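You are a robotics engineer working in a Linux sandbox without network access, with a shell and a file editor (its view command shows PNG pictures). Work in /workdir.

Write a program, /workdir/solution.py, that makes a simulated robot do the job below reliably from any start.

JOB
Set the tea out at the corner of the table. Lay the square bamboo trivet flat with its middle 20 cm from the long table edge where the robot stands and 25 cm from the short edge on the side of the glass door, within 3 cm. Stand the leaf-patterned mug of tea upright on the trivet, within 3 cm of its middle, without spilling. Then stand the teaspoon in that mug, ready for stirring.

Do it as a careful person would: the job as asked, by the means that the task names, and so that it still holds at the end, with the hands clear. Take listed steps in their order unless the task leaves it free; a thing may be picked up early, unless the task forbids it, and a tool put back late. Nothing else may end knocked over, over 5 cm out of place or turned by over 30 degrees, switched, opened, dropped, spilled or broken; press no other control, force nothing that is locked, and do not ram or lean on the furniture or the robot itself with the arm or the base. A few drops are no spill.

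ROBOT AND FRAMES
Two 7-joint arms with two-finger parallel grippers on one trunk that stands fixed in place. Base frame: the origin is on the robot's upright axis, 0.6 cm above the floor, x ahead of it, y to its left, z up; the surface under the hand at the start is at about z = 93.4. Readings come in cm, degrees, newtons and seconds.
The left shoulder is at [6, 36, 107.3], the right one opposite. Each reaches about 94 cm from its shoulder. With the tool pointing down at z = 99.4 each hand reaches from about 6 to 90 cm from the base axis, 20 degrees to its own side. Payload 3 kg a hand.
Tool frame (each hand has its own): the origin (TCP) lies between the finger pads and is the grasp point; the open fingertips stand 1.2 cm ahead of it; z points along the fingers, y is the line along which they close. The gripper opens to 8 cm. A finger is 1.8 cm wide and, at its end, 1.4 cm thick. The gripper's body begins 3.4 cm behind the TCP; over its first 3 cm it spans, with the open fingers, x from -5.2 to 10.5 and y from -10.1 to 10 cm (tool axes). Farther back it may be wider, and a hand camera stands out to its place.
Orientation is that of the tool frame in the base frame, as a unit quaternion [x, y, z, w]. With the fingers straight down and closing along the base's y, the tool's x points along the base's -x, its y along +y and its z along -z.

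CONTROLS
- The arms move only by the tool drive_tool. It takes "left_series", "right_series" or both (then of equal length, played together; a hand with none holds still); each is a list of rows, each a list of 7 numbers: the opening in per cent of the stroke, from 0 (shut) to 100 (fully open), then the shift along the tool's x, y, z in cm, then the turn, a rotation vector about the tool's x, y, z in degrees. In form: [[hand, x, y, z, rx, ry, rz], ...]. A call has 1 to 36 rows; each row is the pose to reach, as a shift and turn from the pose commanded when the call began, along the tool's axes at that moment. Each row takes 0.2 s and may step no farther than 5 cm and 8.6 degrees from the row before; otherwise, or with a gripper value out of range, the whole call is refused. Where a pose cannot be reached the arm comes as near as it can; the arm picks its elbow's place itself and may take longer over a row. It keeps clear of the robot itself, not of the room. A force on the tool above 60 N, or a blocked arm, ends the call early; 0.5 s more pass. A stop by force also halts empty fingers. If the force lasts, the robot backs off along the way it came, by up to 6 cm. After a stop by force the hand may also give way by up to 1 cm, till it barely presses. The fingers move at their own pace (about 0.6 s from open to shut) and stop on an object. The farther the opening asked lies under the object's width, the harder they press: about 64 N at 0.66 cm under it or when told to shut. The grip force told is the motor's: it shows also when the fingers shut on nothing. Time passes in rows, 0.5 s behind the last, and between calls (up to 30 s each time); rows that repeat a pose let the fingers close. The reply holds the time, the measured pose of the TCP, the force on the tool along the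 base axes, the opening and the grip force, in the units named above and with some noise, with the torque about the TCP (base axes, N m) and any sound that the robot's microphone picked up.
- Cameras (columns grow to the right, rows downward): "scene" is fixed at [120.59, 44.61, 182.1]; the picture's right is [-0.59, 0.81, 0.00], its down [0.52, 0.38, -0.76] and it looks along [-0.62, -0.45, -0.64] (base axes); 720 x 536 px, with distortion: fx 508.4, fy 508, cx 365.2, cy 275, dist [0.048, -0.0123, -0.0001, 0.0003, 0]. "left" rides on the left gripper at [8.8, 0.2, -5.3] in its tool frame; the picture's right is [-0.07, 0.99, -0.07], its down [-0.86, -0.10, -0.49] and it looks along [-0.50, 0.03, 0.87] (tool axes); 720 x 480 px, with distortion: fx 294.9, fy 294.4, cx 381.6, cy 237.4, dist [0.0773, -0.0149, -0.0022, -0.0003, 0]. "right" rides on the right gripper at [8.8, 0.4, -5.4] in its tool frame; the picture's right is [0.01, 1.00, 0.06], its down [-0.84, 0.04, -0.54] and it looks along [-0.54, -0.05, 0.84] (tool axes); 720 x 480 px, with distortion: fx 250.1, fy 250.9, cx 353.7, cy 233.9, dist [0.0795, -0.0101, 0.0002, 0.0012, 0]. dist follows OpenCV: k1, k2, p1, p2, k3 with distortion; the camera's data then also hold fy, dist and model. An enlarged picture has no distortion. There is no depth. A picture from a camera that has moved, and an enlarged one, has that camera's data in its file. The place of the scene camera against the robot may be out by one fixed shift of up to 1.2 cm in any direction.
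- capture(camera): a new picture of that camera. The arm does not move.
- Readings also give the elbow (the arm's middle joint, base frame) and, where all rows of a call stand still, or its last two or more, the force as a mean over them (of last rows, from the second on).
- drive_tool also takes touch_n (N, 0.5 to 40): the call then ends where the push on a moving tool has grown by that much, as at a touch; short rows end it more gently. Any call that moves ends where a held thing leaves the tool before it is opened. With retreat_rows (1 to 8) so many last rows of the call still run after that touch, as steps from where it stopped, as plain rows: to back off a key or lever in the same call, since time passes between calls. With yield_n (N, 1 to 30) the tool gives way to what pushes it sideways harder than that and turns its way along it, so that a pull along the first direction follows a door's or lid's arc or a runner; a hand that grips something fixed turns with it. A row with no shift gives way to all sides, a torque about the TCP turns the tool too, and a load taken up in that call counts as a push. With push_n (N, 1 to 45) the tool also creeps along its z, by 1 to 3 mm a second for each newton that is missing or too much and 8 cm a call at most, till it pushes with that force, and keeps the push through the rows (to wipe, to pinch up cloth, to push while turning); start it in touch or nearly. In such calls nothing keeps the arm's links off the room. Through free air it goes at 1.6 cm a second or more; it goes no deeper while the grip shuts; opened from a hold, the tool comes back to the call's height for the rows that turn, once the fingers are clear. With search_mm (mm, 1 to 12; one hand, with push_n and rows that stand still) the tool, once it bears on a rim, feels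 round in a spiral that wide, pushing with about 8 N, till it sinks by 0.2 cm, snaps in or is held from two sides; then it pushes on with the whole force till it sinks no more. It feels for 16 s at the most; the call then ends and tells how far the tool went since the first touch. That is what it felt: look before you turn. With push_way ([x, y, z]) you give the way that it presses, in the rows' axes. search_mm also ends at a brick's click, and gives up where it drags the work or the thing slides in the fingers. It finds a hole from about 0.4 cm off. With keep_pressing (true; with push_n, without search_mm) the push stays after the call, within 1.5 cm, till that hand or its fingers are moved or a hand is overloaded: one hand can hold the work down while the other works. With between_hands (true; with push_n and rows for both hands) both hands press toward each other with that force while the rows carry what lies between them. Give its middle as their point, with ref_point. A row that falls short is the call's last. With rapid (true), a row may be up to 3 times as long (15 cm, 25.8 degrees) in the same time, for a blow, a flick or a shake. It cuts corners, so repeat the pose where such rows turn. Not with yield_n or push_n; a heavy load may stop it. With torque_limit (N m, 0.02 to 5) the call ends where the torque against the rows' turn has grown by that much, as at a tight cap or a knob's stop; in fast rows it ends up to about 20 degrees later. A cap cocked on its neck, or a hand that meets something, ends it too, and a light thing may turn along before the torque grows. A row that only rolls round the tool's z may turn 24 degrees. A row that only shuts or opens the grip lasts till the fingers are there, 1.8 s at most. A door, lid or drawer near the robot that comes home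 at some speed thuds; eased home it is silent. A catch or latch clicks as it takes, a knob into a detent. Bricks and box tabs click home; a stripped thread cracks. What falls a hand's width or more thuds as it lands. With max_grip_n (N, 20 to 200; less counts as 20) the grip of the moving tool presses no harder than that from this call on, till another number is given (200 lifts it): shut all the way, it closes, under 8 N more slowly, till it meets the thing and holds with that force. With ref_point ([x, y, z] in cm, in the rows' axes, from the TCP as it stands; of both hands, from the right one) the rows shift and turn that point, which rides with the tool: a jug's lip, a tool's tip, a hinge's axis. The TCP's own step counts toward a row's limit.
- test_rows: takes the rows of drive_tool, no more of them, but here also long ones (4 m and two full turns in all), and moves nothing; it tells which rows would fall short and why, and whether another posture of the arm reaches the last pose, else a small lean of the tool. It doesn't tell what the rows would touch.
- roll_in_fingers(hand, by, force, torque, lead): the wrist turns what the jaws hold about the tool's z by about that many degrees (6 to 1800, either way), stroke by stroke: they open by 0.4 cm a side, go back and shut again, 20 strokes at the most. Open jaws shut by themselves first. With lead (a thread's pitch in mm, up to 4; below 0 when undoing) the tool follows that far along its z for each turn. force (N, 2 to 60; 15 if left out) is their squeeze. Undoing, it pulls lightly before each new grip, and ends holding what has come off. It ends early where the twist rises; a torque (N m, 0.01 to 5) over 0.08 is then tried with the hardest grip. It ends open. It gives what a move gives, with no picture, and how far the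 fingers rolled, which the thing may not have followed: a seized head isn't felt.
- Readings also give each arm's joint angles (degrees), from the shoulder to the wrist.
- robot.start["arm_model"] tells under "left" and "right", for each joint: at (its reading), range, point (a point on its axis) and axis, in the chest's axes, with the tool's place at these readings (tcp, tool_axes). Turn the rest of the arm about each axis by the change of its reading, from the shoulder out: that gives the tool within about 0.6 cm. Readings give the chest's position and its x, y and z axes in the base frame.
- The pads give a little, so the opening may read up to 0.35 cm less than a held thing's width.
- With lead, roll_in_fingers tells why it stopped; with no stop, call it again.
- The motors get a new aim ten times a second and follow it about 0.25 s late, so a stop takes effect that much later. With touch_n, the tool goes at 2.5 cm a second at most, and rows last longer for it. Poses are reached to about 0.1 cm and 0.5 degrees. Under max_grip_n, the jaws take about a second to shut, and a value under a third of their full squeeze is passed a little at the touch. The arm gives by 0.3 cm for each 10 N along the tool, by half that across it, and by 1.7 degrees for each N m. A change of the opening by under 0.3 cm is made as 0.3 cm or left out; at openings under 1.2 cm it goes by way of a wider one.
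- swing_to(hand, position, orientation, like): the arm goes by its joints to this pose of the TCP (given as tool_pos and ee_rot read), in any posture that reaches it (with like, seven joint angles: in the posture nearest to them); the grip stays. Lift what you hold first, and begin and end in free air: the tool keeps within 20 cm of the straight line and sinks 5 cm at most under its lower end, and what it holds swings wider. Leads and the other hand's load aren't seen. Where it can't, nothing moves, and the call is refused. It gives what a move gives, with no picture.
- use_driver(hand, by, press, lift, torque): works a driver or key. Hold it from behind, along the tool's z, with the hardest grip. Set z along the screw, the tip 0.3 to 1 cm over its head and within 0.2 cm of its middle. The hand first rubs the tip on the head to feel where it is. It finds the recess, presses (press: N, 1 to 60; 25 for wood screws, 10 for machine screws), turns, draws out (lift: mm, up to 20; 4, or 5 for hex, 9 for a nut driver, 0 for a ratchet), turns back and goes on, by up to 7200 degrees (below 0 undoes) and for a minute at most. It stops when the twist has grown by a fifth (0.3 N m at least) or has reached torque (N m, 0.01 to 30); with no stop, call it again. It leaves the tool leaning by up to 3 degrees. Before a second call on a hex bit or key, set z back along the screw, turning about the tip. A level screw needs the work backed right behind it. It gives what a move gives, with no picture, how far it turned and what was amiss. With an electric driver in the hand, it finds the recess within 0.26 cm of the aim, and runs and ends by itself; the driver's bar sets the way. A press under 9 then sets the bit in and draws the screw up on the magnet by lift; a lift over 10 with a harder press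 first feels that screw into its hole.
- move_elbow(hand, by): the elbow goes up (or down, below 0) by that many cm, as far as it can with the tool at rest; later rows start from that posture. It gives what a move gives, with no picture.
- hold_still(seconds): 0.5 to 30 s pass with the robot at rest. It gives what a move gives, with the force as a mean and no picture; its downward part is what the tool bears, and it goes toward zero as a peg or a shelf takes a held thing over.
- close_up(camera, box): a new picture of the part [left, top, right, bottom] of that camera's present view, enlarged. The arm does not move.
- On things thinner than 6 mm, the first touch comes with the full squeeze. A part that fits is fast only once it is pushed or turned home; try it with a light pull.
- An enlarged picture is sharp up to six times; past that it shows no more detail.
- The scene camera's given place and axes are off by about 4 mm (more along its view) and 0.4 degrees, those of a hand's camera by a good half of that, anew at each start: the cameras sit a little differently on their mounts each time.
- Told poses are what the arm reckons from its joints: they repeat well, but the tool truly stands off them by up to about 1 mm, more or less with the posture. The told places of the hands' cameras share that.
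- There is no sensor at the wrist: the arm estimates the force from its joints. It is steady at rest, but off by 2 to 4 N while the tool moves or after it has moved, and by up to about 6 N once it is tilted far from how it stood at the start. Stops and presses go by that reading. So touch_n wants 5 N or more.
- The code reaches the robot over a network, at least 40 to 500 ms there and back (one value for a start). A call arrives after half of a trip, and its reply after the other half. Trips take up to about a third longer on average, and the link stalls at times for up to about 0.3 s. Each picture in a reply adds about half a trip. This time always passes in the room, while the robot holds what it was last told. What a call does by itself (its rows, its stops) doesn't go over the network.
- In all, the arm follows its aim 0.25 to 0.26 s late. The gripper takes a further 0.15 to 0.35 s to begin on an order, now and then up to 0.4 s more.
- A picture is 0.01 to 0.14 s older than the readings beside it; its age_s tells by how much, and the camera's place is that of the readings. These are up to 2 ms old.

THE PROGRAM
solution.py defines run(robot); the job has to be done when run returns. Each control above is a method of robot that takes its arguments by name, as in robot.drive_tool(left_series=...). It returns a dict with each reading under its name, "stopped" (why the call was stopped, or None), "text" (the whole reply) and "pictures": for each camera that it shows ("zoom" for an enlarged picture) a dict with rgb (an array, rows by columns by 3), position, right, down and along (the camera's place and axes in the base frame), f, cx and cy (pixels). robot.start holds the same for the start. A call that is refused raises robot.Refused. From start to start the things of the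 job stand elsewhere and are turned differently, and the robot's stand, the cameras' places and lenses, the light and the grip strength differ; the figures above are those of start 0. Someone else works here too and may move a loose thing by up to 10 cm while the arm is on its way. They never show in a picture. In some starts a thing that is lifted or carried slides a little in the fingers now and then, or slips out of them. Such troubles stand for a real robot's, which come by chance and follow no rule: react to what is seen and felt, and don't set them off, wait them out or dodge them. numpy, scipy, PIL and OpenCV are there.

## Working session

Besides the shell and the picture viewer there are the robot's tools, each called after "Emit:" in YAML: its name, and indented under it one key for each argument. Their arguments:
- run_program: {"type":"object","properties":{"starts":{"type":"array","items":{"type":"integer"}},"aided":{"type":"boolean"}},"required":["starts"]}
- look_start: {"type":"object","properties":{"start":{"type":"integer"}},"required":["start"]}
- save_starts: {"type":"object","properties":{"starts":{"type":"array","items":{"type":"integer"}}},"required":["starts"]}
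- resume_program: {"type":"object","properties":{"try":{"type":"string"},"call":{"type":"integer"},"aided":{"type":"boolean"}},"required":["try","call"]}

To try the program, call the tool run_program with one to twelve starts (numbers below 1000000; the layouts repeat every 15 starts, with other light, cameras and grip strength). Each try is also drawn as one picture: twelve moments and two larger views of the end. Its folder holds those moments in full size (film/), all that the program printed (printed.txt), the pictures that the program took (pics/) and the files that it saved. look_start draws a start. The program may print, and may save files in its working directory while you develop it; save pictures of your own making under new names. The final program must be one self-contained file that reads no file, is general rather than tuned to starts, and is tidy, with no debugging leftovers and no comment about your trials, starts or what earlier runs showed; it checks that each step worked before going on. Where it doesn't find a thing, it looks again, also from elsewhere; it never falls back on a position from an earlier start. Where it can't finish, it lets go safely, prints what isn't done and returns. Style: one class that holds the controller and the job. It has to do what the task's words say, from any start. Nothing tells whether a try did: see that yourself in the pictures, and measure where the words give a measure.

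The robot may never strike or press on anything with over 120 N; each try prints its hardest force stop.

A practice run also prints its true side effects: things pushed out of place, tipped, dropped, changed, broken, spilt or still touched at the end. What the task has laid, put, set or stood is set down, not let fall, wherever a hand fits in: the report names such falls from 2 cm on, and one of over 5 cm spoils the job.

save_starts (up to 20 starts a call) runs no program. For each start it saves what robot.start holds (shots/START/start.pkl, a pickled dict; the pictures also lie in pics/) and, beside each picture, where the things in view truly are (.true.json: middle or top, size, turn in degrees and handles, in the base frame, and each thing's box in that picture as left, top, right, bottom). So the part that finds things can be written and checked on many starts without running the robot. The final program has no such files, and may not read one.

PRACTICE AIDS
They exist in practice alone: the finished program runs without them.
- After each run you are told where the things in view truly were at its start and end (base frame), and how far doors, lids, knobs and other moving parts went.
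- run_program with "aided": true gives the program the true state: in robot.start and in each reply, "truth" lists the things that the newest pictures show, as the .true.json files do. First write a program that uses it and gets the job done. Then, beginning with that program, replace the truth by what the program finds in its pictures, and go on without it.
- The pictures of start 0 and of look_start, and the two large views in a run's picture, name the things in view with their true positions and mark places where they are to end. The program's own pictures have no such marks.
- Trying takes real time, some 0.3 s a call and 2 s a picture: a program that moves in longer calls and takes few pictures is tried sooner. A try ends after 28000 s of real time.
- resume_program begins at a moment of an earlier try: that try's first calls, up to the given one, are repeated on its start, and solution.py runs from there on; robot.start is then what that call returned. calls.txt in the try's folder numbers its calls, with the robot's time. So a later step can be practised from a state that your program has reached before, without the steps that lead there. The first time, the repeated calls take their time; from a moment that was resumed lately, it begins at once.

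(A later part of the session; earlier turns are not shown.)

View /workdir/pics/a.png

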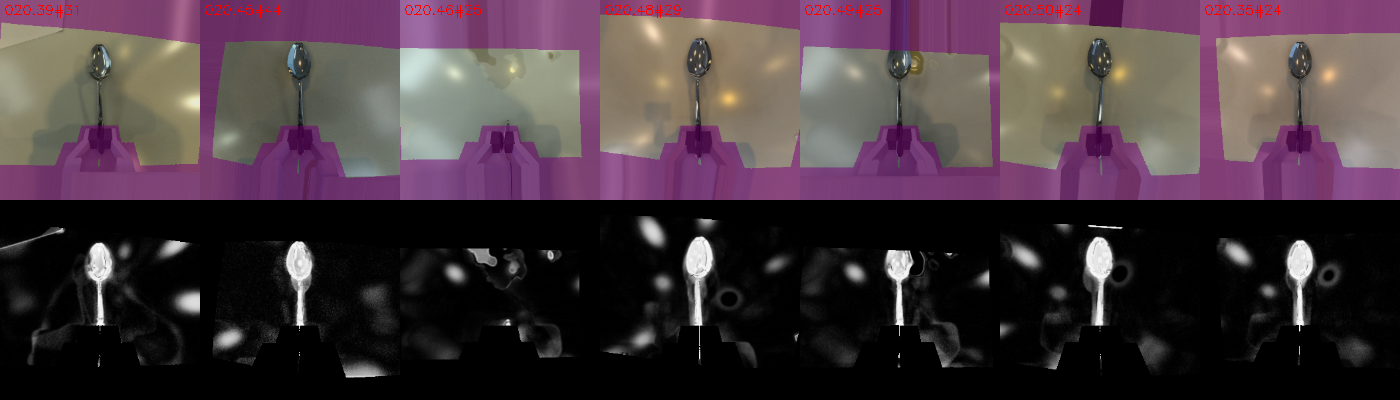

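```bash
cd /workdir && wc -l src/*.py && cat src/a_geom.py src/b_vision.py
```

```text
  160 src/a_geom.py
  335 src/b_vision.py
  140 src/c_plan.py
  623 src/d_job.py
 1258 total
"""Set the tea out: trivet to the table's corner, mug on the trivet, spoon in the mug.

Lengths are in cm and angles in degrees, in the robot's base frame. A pose of a tool is
[x, y, z, heading, pitch, roll]: the heading is the bearing of the tool's x axis (the camera's
side), and a positive pitch swings the fingers from straight down toward that heading.
"""
from itertools import islice, product, takewhile

import cv2
import numpy as np
from scipy import linalg, ndimage, optimize, sparse
from scipy.sparse.csgraph import dijkstra
from scipy.spatial import cKDTree
from scipy.spatial.transform import Rotation

HANDS = ("left", "right")
FROM_LONG_EDGE, FROM_SHORT_EDGE = 20.0, 25.0
ROUGH_TABLE_HEIGHT = 93.4

# Shapes of the things. The spoon's outline is (place along it, half width), handle first.
TRIVET_SIDE, TRIVET_RADIUS, TRIVET_INLAY, TRIVET_HEIGHT = 15.8, 10.7, 5.0, 0.8
MUG_RADIUS, MUG_WALL, MUG_HEIGHT, MUG_FLOOR, TEA_DEPTH = 4.0, 0.35, 10.0, 0.6, 2.4
MUG_HANDLE = np.array([(4.4, 8.25), (4.8, 8.5), (5.2, 8.6), (5.7, 8.55), (6.15, 8.35), (6.5, 8.0),
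                       (6.75, 7.5), (6.85, 6.5), (6.6, 5.3), (6.2, 4.5), (5.65, 3.7), (4.6, 2.4)])
SPOON_OUTLINE = np.array([(-7.0, 0.15), (-6.6, 0.45), (-5.0, 0.5), (-2.0, 0.33), (1.0, 0.2),
                          (2.0, 0.25), (2.5, 0.8), (3.2, 1.3), (4.2, 1.45), (5.4, 1.25),
                          (6.4, 0.8), (7.0, 0.2)])
SPOON_HALF, SPOON_HEIGHT = 7.0, 1.4

# The gripper in its tool frame, as boxes of (x, y, z) ranges: palm, sensor, camera, wrist.
STROKE, FINGERTIP = 8.0, 1.2
GRIPPER_BOXES = np.array([[(-2.0, 2.0), (-10.2, 10.2), (-10.0, -3.4)],
                          [(-2.2, 3.4), (-10.2, 10.2), (-10.0, -5.8)],
                          [(-5.2, -2.0), (-2.0, 2.0), (-10.0, -3.4)],
                          [(6.5, 11.3), (-2.0, 2.0), (-9.0, -3.2)],
                          [(-7.5, 7.5), (-7.5, 7.5), (-32.0, -9.0)]])

# The arms: shoulders, sizes of the links, and the heading, against the way that the arm
# points, at which the last joint is in the middle of its range.
SHOULDER = {"left": np.array([6.0, 36.0, 107.3]), "right": np.array([6.0, -36.0, 107.3])}
UPPER_ARM, FOREARM, ARM_RADIUS, WRIST_OFFSET, TOOL_LENGTH = 32.7, 39.3, 7.0, 8.8, 20.7
MIDDLE_HEADING = {"left": 135.0, "right": 225.0}
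CAMERA_MOUNT = np.array([8.8, 0.0, -5.3])

# Poses of the left hand, mirrored for the right: out of the way, and for looking over the table.
PARKED = (36, 48, 128, 180, 10, 0)
OVERVIEWS = [[(56, 25, 131, 180, -3, 0), (40, 28, 137, 180, 20, 0)],
             [(60, 42, 129, 180, -8, 0), (38, 46, 138, 180, 22, 0)],
             [(62, 16, 127, 180, -5, 0), (42, 16, 134, 180, 25, 0)]]

ROW_TIME = 0.2
TRAVEL_HEIGHT = 20.0
TOUCH_FORCE = 7.0
RIM_DEPTH = 1.9  # the fingertips stay above the tea
CARRY_HEIGHT = 0.5  # a mug that slips must not fall far enough to splash
SPOON_GRIP, SPOON_GRIP_PITCH, SPOON_LIFT, SPOON_STEEPNESS = -4.9, 35.0, 1.5, 73.0
END_HOLD = (SPOON_GRIP, 0, SPOON_GRIP_PITCH)
WORK_MIDDLE, WORK_RADIUS = (55, 0), 65
SURE = {"trivet": 0.6, "mug": 0.6, "spoon": 0.45, "standing spoon": 0.62}  # least scores of a sighting
CLOSE_VIEW = {"trivet": (TRIVET_HEIGHT, 32), "mug": (MUG_HEIGHT, 22), "spoon": (0, 27)}  # height, distance


def direction(angle):
    """Level unit vector of a bearing."""
    return np.stack([np.cos(np.radians(angle)), np.sin(np.radians(angle))], -1)


def bearing(vector):
    return np.degrees(np.arctan2(vector[1], vector[0]))


def wrap(angle, about=0.0):
    return (angle - about + 180) % 360 - 180 + about


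def distance(a, b):
    """Level distance between points."""
    return np.linalg.norm(np.asarray(a)[..., :2] - np.asarray(b)[..., :2], axis=-1)


def turned(points, angle):
    """Level points turned about the origin."""
    return np.asarray(points) @ np.array([direction(angle), direction(angle + 90)])


def at_height(points, z):
    """Level points raised to a height."""
    points = np.asarray(points, float)[..., :2]
    return np.concatenate([points, np.broadcast_to(z, points.shape[:-1])[..., None]], -1)


def circle(radius, count=48):
    return radius * direction(np.arange(count) * 360 / count)


def attitude(pose):
    return Rotation.from_euler("ZYX", [pose[3], -pose[4], 180 + pose[5]], degrees=True)


def unit(vectors):
    return vectors / np.maximum(np.linalg.norm(vectors, axis=-1, keepdims=True), 1e-9)


def level_grid(middle, half, cell):
    """Points of a level grid; x grows with the rows and y with the columns."""
    steps = np.arange(-round(half / cell), round(half / cell) + 1) * cell
    return np.stack(np.meshgrid(middle[0] + steps, middle[1] + steps, indexing="ij"), -1)


def project(picture, points):
    """Pixels of points; those behind or far beside the camera land outside the picture."""
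    axes = np.array([picture["right"], picture["down"], picture["along"]])
    local = (points - picture["position"]) @ axes.T
    x, y = (local[..., i] / np.maximum(local[..., 2], 1e-2) for i in (0, 1))
    k1, k2, p1, p2, k3 = picture.get("dist", np.zeros(5))
    r2 = np.minimum(x * x + y * y, 4.0)
    gain = 1 + r2 * (k1 + r2 * (k2 + r2 * k3))
    near = r2 < 4.0
    u = x * gain + near * (2 * p1 * x * y + p2 * (r2 + 2 * x * x))
    v = y * gain + near * (2 * p2 * x * y + p1 * (r2 + 2 * y * y))
    pixels = np.stack([picture["cx"] + picture["f"] * u,
                       picture["cy"] + picture.get("fy", picture["f"]) * v], -1)
    return np.clip(pixels, -9999, 9999).astype(np.float32)


def covered(picture, solids):
    """The picture with the pixels of some convex solids marked as not to be used."""
    usable = picture["usable"].copy()
    for corners in solids:
        if ((corners - picture["position"]) @ picture["along"]).max() > 0:
            cv2.fillConvexPoly(usable, cv2.convexHull(project(picture, corners).astype(np.int32)), 0)
    return {**picture, "usable": usable}


def sample(picture, points):
    """Log colours of the picture at a 2-D array of points, and where these can be used."""
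    pixels = project(picture, points)
    colours = cv2.remap(picture["log"], pixels, None, cv2.INTER_LINEAR, borderMode=cv2.BORDER_REPLICATE)
    return colours, cv2.remap(picture["usable"], pixels, None, cv2.INTER_NEAREST) > 0


def prepared(picture, pose=None, gap=STROKE):
    """The picture with log colours added and, for a hand's camera, its gripper covered."""
    rgb = np.asarray(picture["rgb"], np.float32)
    picture = {**picture, "log": np.log(rgb + 10), "usable": np.ones(rgb.shape[:2], np.uint8)}
    if pose is None:
        return picture
    boxes = [[(-2.2, 2.2), (-10.2, 10.2), (-6.0, -3.2)]]
    for side in (-1, 1):
        boxes.append([(-1.25, 1.25), side * (gap / 2 + np.array([-0.3, 1.8])), (-1.1, 1.45)])
        boxes.append([(-1.35, 1.35), side * (gap / 2 + np.array([-0.2, 3.0])), (-4.0, -0.7)])
    corners = [np.stack(np.meshgrid(*box), -1).reshape(-1, 3) for box in boxes]
    return covered(picture, [attitude(pose).apply(box) + pose[:3] for box in corners])


def warmth(colours):
    """How far log colours lean toward orange."""
    return colours[..., 0] - colours[..., 2]


def slopes(field, usable, blur, softness):
    """Gradients of a field, their length levelled off toward 1 above the softness."""
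    rises = np.array(np.gradient(cv2.GaussianBlur(field, (0, 0), blur)))
    usable = ndimage.binary_erosion(usable, iterations=int(blur) + 1, border_value=1)
    return (rises * usable / np.sqrt((rises ** 2).sum(0) + softness ** 2)).astype(np.float32)


def stencil(outline, half, cell):
    """A filled outline on a level grid about the origin."""
    middle = round(half / cell)
    image = np.zeros((8 * middle + 4, 8 * middle + 4), np.uint8)
    corners = (outline[:, ::-1] / cell + middle) * 4 + 1.5
    cv2.fillPoly(image, [np.round(corners * 16).astype(np.int32)], 255, shift=4)
    return cv2.resize(image, None, fx=0.25, fy=0.25, interpolation=cv2.INTER_AREA) / np.float32(255)


def correlate(field, kernel):
    return cv2.filter2D(field, -1, kernel.astype(np.float32), borderType=cv2.BORDER_CONSTANT)


def edge_match(rises, usable, shape):
    """At each place, how well the gradients agree with those of a shape's visible part (1 at best)."""
    kernels = np.array(np.gradient(shape))
    kernels /= np.hypot(*kernels).sum()
    visible = correlate(usable.astype(np.float32), np.hypot(*kernels))
    return (correlate(rises[0], kernels[0]) + correlate(rises[1], kernels[1])) / (0.25 + 0.75 * visible).clip(0.55)


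def peak(scores, grid):
    index = np.unravel_index(np.argmax(scores), scores.shape)
    return float(scores[index]), grid[index]


def best_of(scored):
    return max(scored, key=lambda item: item[0])


def refine(score, start, steps):
    """Climb to the nearest maximum of a score; gives its value and place."""
    start = np.asarray(start, float)
    simplex = np.vstack([start, start + np.diag(steps)])
    best = optimize.minimize(lambda v: -score(v), start, method="Nelder-Mead",
                             options={"initial_simplex": simplex, "xatol": 0.01, "fatol": 1e-3})
    return -best.fun, best.x


def fit_border(along, across):
    """The line across = offset + slope * along that most border points lie on, and their count."""
    best = np.zeros(len(along), bool)
    for slope in np.tan(np.radians(np.arange(-30, 30, 0.5))):
        offsets = across - slope * along
        near = np.abs(offsets[:, None] - offsets[None, ::4]) < 0.5
        if near.size and near.sum(0).max() > best.sum():
            best = near[:, near.sum(0).argmax()]
    return (np.polyfit(along[best], across[best], 1) if best.sum() > 2 else None), best.sum()


def find_corner(picture, height, inside):
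    """The table's near right corner and the bearing of its short edge, or None."""
    cell = 0.25
    grid = level_grid(inside, 60, cell)
    colours, usable = sample(picture, at_height(grid, height))
    smooth = cv2.GaussianBlur(colours, (0, 0), 1.0)
    rough = np.sqrt(sum(np.gradient(smooth, axis=axis) ** 2 for axis in (0, 1)).mean(-1))
    bright = smooth.mean(-1)
    plain = usable & (rough < 0.025)
    if not plain.any():
        return None
    plain &= bright > np.percentile(bright[plain], 70) - 0.6
    labels, _ = ndimage.label(ndimage.binary_opening(plain, np.ones((7, 7))))
    top = labels == 1 + np.bincount(labels[distance(grid, inside) < 25], minlength=2)[1:].argmax()
    lines = []
    for axis in (0, 1):
        on_top, seen, places, edges = (np.swapaxes(a, 0, axis) for a in (top, usable, grid, rough))
        lanes = np.arange(on_top.shape[1])
        before = np.maximum(on_top.argmax(0) - np.arange(7)[:, None], 0)
        first = before[edges[before, lanes].argmax(0), lanes]
        border = places[first, lanes][seen[before, lanes].all(0) & (before[-1] > 0)]
        line, count = fit_border(border[:, 1 - axis], border[:, axis])
        if count * cell < 18:
            return None
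        lines.append(line)
    (long_slope, long_offset), (short_slope, short_offset) = lines
    angles = np.degrees(np.arctan([-long_slope, short_slope]))
    if np.ptp(angles) > 2.5:
        return None
    corner = np.linalg.solve([[1, -long_slope], [-short_slope, 1]], [long_offset, short_offset])
    return np.array([*corner, angles.mean()])


def trivet_outline(angle):
    rounding = (TRIVET_SIDE / np.sqrt(2) - TRIVET_RADIUS) / (np.sqrt(2) - 1)
    arcs = rounding * direction(np.arange(7.5, 360, 15))
    return turned(arcs + np.sign(arcs) * (TRIVET_SIDE / 2 - rounding), angle)


def find_trivet(pictures, height, near, reach, allowed):
    """Score and [x, y, angle] of the best orange square with a dark round inlay."""
    cell = 0.3
    grid = level_grid(near, reach + 12, cell)
    allowed = allowed(grid) & (distance(grid, near) < reach)
    inlay = stencil(circle(TRIVET_INLAY), 12, cell)
    found = []
    for picture in pictures:
        colours, usable = sample(picture, at_height(grid, height + TRIVET_HEIGHT))
        rises = slopes(warmth(colours), usable, 1.3, 0.04)
        for angle in range(0, 90, 5):
            shape = stencil(trivet_outline(angle), 12, cell) - inlay
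            score, place = peak(edge_match(rises, usable, shape) * allowed, grid)
            found.append((score, np.array([*place, angle])))
    return best_of(found)


def paleness(colours):
    """Rises from the brown inside of the mug to its rim."""
    return colours[..., 2] - 0.5 * colours[..., 0]


def rim_score(picture, middle, radius):
    """How sharply the brown inside of a mug ends at this rim, or at the tea line under it (1 at best)."""
    spokes = at_height(circle(1.0, 90), 0)
    step = max(0.09, np.linalg.norm(middle - picture["position"]) / picture["f"])
    rings = middle + (radius + step * np.array([-1.5, -0.5, 0.5, 1.5]))[:, None, None] * spokes
    colours, usable = sample(picture, np.r_[rings, rings - [0, 0, TEA_DEPTH]])
    at_rim, at_tea = np.array([-0.5, -0.5, 0.5, 0.5]) @ paleness(colours).reshape(2, 4, -1)
    far_side = ((rings[1] - picture["position"]) * spokes).sum(-1) > 0
    rises = np.array([at_rim, at_rim + at_tea * far_side])
    seen = usable[:4].all(0)
    return (seen * rises / np.hypot(rises, 0.12)).sum(1).max() / max(seen.sum(), 0.6 * len(seen))


def ring_match(picture, points, radius, cell):
    """At each place of a level grid, how much of a ring about it is paler outside than inside."""
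    colours, usable = sample(picture, points)
    rises = slopes(paleness(colours), usable, 0.8, 0.04)
    spokes = circle(1.0, 40).astype(np.float32)
    return sum(np.roll(np.maximum(np.tensordot(spoke, rises, 1), -0.4),
                       np.round(-spoke * radius / cell).astype(int), (0, 1)) for spoke in spokes) / len(spokes)


def find_mug(pictures, height, near, reach, allowed):
    """Score and [x, y, scale] of the best rim of a mug that stands at this height."""
    cell = 0.2
    grid = level_grid(near, reach + 5, cell)
    allowed = allowed(grid) & (distance(grid, near) < reach)

    def fitted(picture, place):
        def score(v):
            middle = np.array([v[0], v[1], height + MUG_HEIGHT * v[2]])
            return rim_score(picture, middle, (MUG_RADIUS - MUG_WALL) * v[2]) - 15 * (v[2] - 1) ** 2

        return refine(score, [*place, 1.0], [0.15, 0.15, -0.02])

    found = []
    for picture, depth in product(pictures, (0, TEA_DEPTH)):
        points = at_height(grid, height + MUG_HEIGHT - depth)
        scores = ring_match(picture, points, MUG_RADIUS - MUG_WALL - cell / 2, cell) * allowed
        for _ in range(2):
            place = peak(scores, grid)[1]
            scores[distance(grid, place) < 0.7] = 0
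            found.append(fitted(picture, place))
    return best_of(found)


def standing_out(colours, cell):
    """How much each cell differs from the surface around it in the way that steel does (0 to 1)."""
    levels = np.clip((colours - 2.3) * 77, 0, 255).astype(np.uint8)
    change = (levels - cv2.medianBlur(levels, 2 * round(3 / cell) + 1).astype(np.float32)) / 77
    yellow = np.clip((cv2.GaussianBlur(warmth(change), (0, 0), 0.2 / cell) - 0.1) / 0.15, 0, 1)
    smooth = cv2.GaussianBlur(colours, (0, 0), 0.07 / cell)
    edges = sum(np.gradient(smooth, axis=axis) ** 2 for axis in (0, 1)) * (0.25 / cell) ** 2
    power = (change ** 2 + edges).mean(-1)
    return (power / (power + 0.2 ** 2) * (1 - yellow)).astype(np.float32)


def steel_maps(pictures, points, cell):
    """For each picture, what stands out on a level grid; hidden cells are filled in from the others."""
    colours, usable = zip(*(sample(picture, points) for picture in pictures))
    maps = np.array([standing_out(layer, cell) for layer in colours]) * usable
    return np.where(usable, maps, maps.max(0))


def spoon_probes():
    """Points on and around a spoon, and their weights in the tests of its sides, its bowl's flanks and its ends."""
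    def band(begin, end, shares=(-0.8, -0.4, 0, 0.4, 0.8), gaps=(0,)):
        along = np.arange(begin, end, 0.2)
        width = np.interp(along, *SPOON_OUTLINE.T)
        return np.concatenate([np.c_[along, width * share + np.sign(share) * gap]
                               for share, gap in product(shares, gaps)])

    beyond = level_grid((SPOON_HALF + 2, 0), 1.6, 0.2).reshape(-1, 2)
    tests = [(band(*part), band(*part, (-1, 1), (0.35, 0.7, 1.1)), 1)
             for part in [(-6.8, -2.5), (-2.4, 2.5), (2.6, 6.9)]]
    tests += [(band(3.2, 5.9, (0.65 * side, 0.85 * side)), band(-2.0, 1.1, (-1, 1), (1.1, 1.5)), 1) for side in (-1, 1)]
    tests += [(band(-6.8, -4.5), -beyond, 2), (band(4.6, 6.9), beyond, 2)]
    weights = [np.r_[np.full(len(on), 1 / len(on)), np.full(len(off), -weight / len(off))] for on, off, weight in tests]
    return np.concatenate([np.r_[on, off] for on, off, _ in tests]), linalg.block_diag(*weights)


def find_spoon(pictures, height, near, reach, allowed):
    """Score and [x, y, bearing of the bowl] of the best spoon that lies at this height."""
    points, weights = spoon_probes()
    height, cell, fine_cell = height + SPOON_HEIGHT / 2, 0.2, 0.08
    grid = level_grid(near, reach + 11, cell)
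    places = grid[::2, ::2]
    allowed = allowed(places) & (distance(places, near) < reach)

    def guess_at(field, angle):
        cells = tuple((np.round(turned(points, angle) / (2 * cell)).astype(int) + 27).T)
        scores = allowed.astype(np.float32)
        for test in weights:
            kernel = np.zeros((55, 55))
            np.add.at(kernel, cells, test)
            scores *= np.maximum(correlate(field, kernel), 0)
        value, place = peak(scores, places)
        return value, *place, angle

    def fitted(number, guess):
        patch = level_grid(guess, 13, fine_cell)
        field = steel_maps(pictures, at_height(patch, height), fine_cell)[number]

        def score(v):
            values = ndimage.map_coordinates(field, (turned(points, v[2]) + v[:2] - patch[0, 0]).T / fine_cell, order=1)
            return np.maximum(weights @ values, 0).prod() ** (1 / len(weights))

        return refine(score, guess, [0.2, 0.2, 2.0])

    found = []
    for number, steel in enumerate(steel_maps(pictures, at_height(grid, height), cell)):
        coarse = cv2.GaussianBlur(steel, (0, 0), 1.0)[::2, ::2].copy()
        found.append(fitted(number, max(guess_at(coarse, angle) for angle in range(0, 360, 8))[1:]))
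    return best_of(found)


def mug_hull(mug, margin=0.0):
    """Corner points of the body of a mug [x, y, foot, scale, bearing of the handle]."""
    ring = circle(MUG_RADIUS * mug[3] + margin, 24) + mug[:2]
    return np.concatenate([at_height(ring, mug[2]), at_height(ring, mug[2] + MUG_HEIGHT * mug[3])])


def handle_curve(mug, angle):
    shape = MUG_HANDLE * mug[3]
    return at_height(mug[:2] + shape[:, :1] * direction(angle), mug[2] + shape[:, 1])


def ridges(picture, stripes):
    """How clearly (0 to 1) the middle of three stripes of points differs from both others, and if all show."""
    (left, on, right), seen = zip(*(sample(picture, stripe) for stripe in stripes))
    ridge = np.sqrt(np.maximum(((on - left) * (on - right)).sum(-1), 0))
    return ridge / (ridge + 0.15), np.all(seen, 0)


def find_handle(pictures, mug):
    """Bearing at which a thin loop stands out from the mug's body."""
    angles = np.arange(-180, 180, 2)
    curves = np.array([handle_curve(mug, angle) for angle in angles])
    evidence = np.zeros(len(angles))
    for picture in pictures:
        across = 0.8 * unit(np.cross(np.gradient(curves, axis=1), curves - picture["position"]))
        ridge, seen = ridges(covered(picture, [mug_hull(mug, 0.3)]), [curves - across, curves, curves + across])
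        evidence += (seen * (ridge - 0.3)).sum(1)
    return angles[ndimage.gaussian_filter1d(evidence, 1.5, mode="wrap").argmax()]


def find_standing_spoon(picture, mug):
    """How clearly (0 to 1) a bar comes out of the mug and crosses its rim."""
    radii = MUG_RADIUS * mug[3] - np.arange(0.1, 0.95, 0.1)
    spokes = at_height(mug[:2] + radii[:, None] * circle(1.0, 180)[:, None], mug[2] + MUG_HEIGHT * mug[3])
    ridge, seen = ridges(picture, [np.roll(spokes, shift, 0) for shift in (-7, 0, 7)])
    return ndimage.uniform_filter1d((ridge * seen).mean(1), 3, mode="wrap").max()


def find_sag(before, now, mug, pinch):
    """How far a held mug has sunk at the pinch and at its lowest point, or None if it is not recognised.

    Both pictures are by the camera of the hand that holds it; in the first the mug still stands.
    """
    now = {**before, "log": now["log"]}
    facing = bearing(before["position"][:2] - mug[:2]) + np.arange(-40, 41, 2)
    arc = mug[:2] + MUG_RADIUS * mug[3] * direction(facing)
    wall = np.array([at_height(arc, mug[2] + z * mug[3]) for z in np.arange(0.6, MUG_HEIGHT - 0.4, 0.14)])
    inward = bearing(mug[:2] - pinch[:2])

    def moved(points, v):
        tilt = Rotation.from_rotvec([*turned(v[1:], inward), 0], degrees=True)
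        return (points - pinch) @ tilt.as_matrix().T + pinch - [0, 0, v[0]]

    def pattern(picture, points):
        grey = sample(picture, points)[0].mean(-1)
        return unit((cv2.GaussianBlur(grey, (0, 0), 1.2) - cv2.GaussianBlur(grey, (0, 0), 6.0)).ravel())

    def score(v):
        return pattern(now, moved(wall, v)) @ leaves

    leaves = pattern(before, wall)
    guesses = sorted(product(np.arange(0, 1.9, 0.2), range(0, 15, 2), (-4, 0, 4)), key=score)[-3:]
    likeness, motion = best_of(refine(score, guess, [0.1, 1.0, 1.0]) for guess in guesses)
    return (motion[0], mug[2] - moved(mug_hull(mug), motion)[:, 2].min()) if likeness > 0.5 else None


def borders(picture, points, cell, on_table):
    """Evidence (0 to 2) of a thing's border on the table, and where the picture shows the table.

    Faint borders, such as a napkin's, count where they run straight on for some centimetres.
    """
    colours, usable = sample(picture, points)
    usable = ndimage.binary_erosion(usable & on_table, iterations=4)
    sharp = cv2.GaussianBlur(colours, (0, 0), 0.3 / cell) - cv2.GaussianBlur(colours, (0, 0), 0.7 / cell)
    sharp = 3 * sharp - 2 * sharp.mean(-1, keepdims=True)
    rises = np.array(np.gradient(sharp, cell, axis=(0, 1))) * usable[..., None]
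    strength = np.sqrt((rises ** 2).sum((0, -1)))
    noise = max(np.median(strength[usable]) if usable.any() else 0, 0.015)
    rises = rises / np.hypot(strength, 2 * noise)[..., None]
    evidence = strength / 0.3
    for angle in range(0, 180, 6):
        line = stencil(turned([(-4, -0.1), (4, -0.1), (4, 0.1), (-4, 0.1)], angle), 4.5, cell)
        across = np.tensordot(direction(angle + 90), rises, 1).astype(np.float32)
        straight = np.linalg.norm(correlate(across, line / line.sum()), axis=-1)
        evidence = np.maximum(evidence, straight / 0.45)
    return ndimage.maximum_filter(np.minimum(evidence, 2), 3), usable


def find_clutter(pictures, height, middle, on_table):
    """Level points on the borders of whatever lies on the uncovered parts of the table."""
    cell = 0.25
    grid = level_grid(middle, 65, cell)
    evidence, seen = map(np.array, zip(*(borders(picture, at_height(grid, height), cell, on_table(grid))
                                         for picture in pictures)))
    agreed = (evidence * seen).sum(0) > np.maximum(seen.sum(0), 1.3)
    labels, count = ndimage.label(agreed, np.ones((3, 3)))
    patches = (grid[labels == label] for label in range(1, count + 1))
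    things = [patch[::3] for patch in patches if len(patch) * cell ** 2 > 18]
    return np.concatenate([np.empty((0, 2)), *things])
```

```bash
cd /workdir && cat src/c_plan.py && cat build.sh
```

```text
def handle_hull(mug, margin=0.0):
    curve = handle_curve(mug, mug[4])
    return np.concatenate([curve + offset for offset in (0.4 + margin) * np.r_[np.eye(3), -np.eye(3)]])


def mug_surface(mug):
    """Points all over a mug."""
    ring = circle(MUG_RADIUS * mug[3], 24) + mug[:2]
    wall = [at_height(ring, mug[2] + z) for z in np.linspace(0, MUG_HEIGHT * mug[3], 8)]
    return np.concatenate([*wall, handle_hull(mug)])


def spoon_outline(spoon, margin=0.0):
    side = SPOON_OUTLINE * [1 + margin / SPOON_HALF, 1] + [0, margin]
    return turned(np.r_[side, side[::-1] * [1, -1]], spoon[2]) + spoon[:2]


def clearance(points, obstacle, square=None):
    """Level distances of points from an obstacle; with an angle, in the measure of a square so turned."""
    if square is None:
        return cKDTree(obstacle[:, :2]).query(points[..., :2])[0]
    return cKDTree(turned(obstacle[:, :2], -square)).query(turned(points, -square), p=np.inf)[0]


def tool_pose(hand, place, z, heading, pitch):
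    """A pose with its heading taken on the turn that the hand's last joint has."""
    middle = MIDDLE_HEADING[hand] + bearing(place[:2] - SHOULDER[hand][:2])
    return np.array([place[0], place[1], z, wrap(heading, middle), pitch, 0.0])


def other(hand):
    return HANDS[1 - HANDS.index(hand)]


def own_side(hand, pose):
    return np.array(pose, float) * [1, np.sign(SHOULDER[hand][1]), 1, 1, 1, 1]


def raised(pose, by):
    return pose + [0, 0, by, 0, 0, 0]


def wrist_place(hand, pose):
    fingers = attitude(pose).apply([0, 0, 1])
    flange = pose[:3] - TOOL_LENGTH * fingers
    return flange + WRIST_OFFSET * unit(np.cross(fingers, np.cross(SHOULDER[hand] - flange, fingers)))


def in_reach(hand, pose, spare=0.0):
    """Whether the arm is neither stretched, folded up nor twisted to its stop at this pose."""
    arm = wrist_place(hand, pose) - SHOULDER[hand]
    twist = abs(pose[3] - MIDDLE_HEADING[hand] - bearing(arm))
    return 23 + spare < np.linalg.norm(arm) < 70 - spare and twist < 150 - 4 * spare and arm[0] > 6 + spare


def drawn_in(hand, pose):
    """The pose, brought nearer to the shoulder if the arm would be stretched."""
    arm = wrist_place(hand, pose) - SHOULDER[hand]
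    return pose - [*unit(arm[:2]) * 1.1 * max(np.linalg.norm(arm) - 69, 0), 0, 0, 0, 0]


def arm_gap(hand, pose, points):
    """Distance of the gripper's body and of the forearm, with the elbow half raised, from some points."""
    local = attitude(pose).inv().apply(points - pose[:3])[:, None]
    outside = np.maximum(GRIPPER_BOXES[..., 0] - local, local - GRIPPER_BOXES[..., 1])
    wrist = wrist_place(hand, pose)
    span = np.linalg.norm(SHOULDER[hand] - wrist)
    along = np.clip((span ** 2 + FOREARM ** 2 - UPPER_ARM ** 2) / (2 * span * FOREARM), -1, 1)
    forearm = unit(along * unit(SHOULDER[hand] - wrist) + [0, 0, np.sqrt(1 - along ** 2) / 2])
    nearest = wrist + np.clip((points - wrist) @ forearm, 0, FOREARM)[:, None] * forearm
    return min(np.linalg.norm(np.maximum(outside, 0), axis=-1).min(),
               np.linalg.norm(points - nearest, axis=-1).min() - ARM_RADIUS)


def tip_drop(pitch):
    """How far the lowest corner of a fingertip lies under the tool's origin."""
    return np.abs(direction(pitch)) @ [FINGERTIP, 0.9]


def nearest_hands(place):
    return sorted(HANDS, key=lambda hand: distance(place, SHOULDER[hand]))


def view_pose(hand, target, span, lowest):
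    """A pose from which the hand's camera sees a point as steeply as the arm allows, or None."""
    sight = CAMERA_MOUNT + span * np.array([-0.34, 0.0, 0.94])
    for pitch in (20, 30, 10, 40, 0, -10, -20, -30, -40):
        pose = tool_pose(hand, target, target[2], bearing(SHOULDER[hand] - target), pitch)
        pose[:3] -= attitude(pose).apply(sight)
        pose[2] = max(pose[2], lowest)
        if in_reach(hand, pose, 1.0):
            return pose
    return None


def interpolate(marks, path, places):
    return np.stack([np.interp(places, marks, column) for column in np.asarray(path).T], -1)


def subdivide(path, shift, turn=np.inf):
    """A path of points or poses with its steps cut down to these sizes."""
    result = [path[0]]
    for a, b in zip(path, path[1:]):
        steps = max(np.linalg.norm((b - a)[:3]) / shift, np.linalg.norm((b - a)[3:]) / turn)
        result += list(np.linspace(a, b, int(np.ceil(steps)) + 1)[1:])
    return np.array(result)


def timed(path, speed, turn_speed):
    """The poses, row by row, of the calls that follow a path; each call starts and ends gently."""
    steps = np.diff(path, axis=0)
    rows = np.maximum(np.linalg.norm(steps[:, :3], axis=1) / speed,
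                      np.linalg.norm(steps[:, 3:], axis=1) / turn_speed) / ROW_TIME
    marks = np.r_[0, np.cumsum(rows + 1e-6)]
    cuts = np.linspace(0, marks[-1], int(marks[-1] / 22) + 2)
    for begin, end in zip(cuts, cuts[1:]):
        count = np.arange(int(end - begin) + 3) + 1
        pace = np.minimum(np.minimum(count, count[::-1]) / 3, 1)
        yield interpolate(marks, path, begin + (end - begin) * np.cumsum(pace) / pace.sum())


def cheapest_route(start, goal, cost_at):
    """Level points, at most 1 cm apart, of the way with the least summed cost."""
    grid = level_grid((start + goal) / 2, distance(start, goal) / 2 + 25, 1.0)
    cost, size = cost_at(grid).ravel(), len(grid)
    index = np.arange(size * size).reshape(size, size)[2:-2, 2:-2].ravel()
    moves = [(0, 1), (1, 0), (1, 1), (1, -1), (1, 2), (2, 1), (1, -2), (2, -1)]
    ends = [index + i * size + j for i, j in moves]
    weights = [np.hypot(*move) * (cost[index] + cost[end]) for move, end in zip(moves, ends)]
    graph = sparse.csr_matrix((np.ravel(weights), (np.tile(index, len(moves)), np.ravel(ends))),
                              shape=(size * size, size * size))
    first, last = distance(grid, start).argmin(), distance(grid, goal).argmin()
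    following = dijkstra(graph, directed=False, indices=last, return_predecessors=True)[1]
    cells = [first]
    while following[cells[-1]] >= 0:
        cells.append(following[cells[-1]])
    route = np.vstack([start, grid.reshape(-1, 2)[cells[1:-1]], goal]).astype(np.float32)
    return subdivide(cv2.approxPolyDP(route, 0.7, False)[:, 0].astype(float), 1.0)


#!/bin/bash
cd /workdir; cat src/[a-d]_*.py > solution.py
for x in "$@"; do cat dev/$x.py >> solution.py; done
python3 -m py_compile solution.py
```

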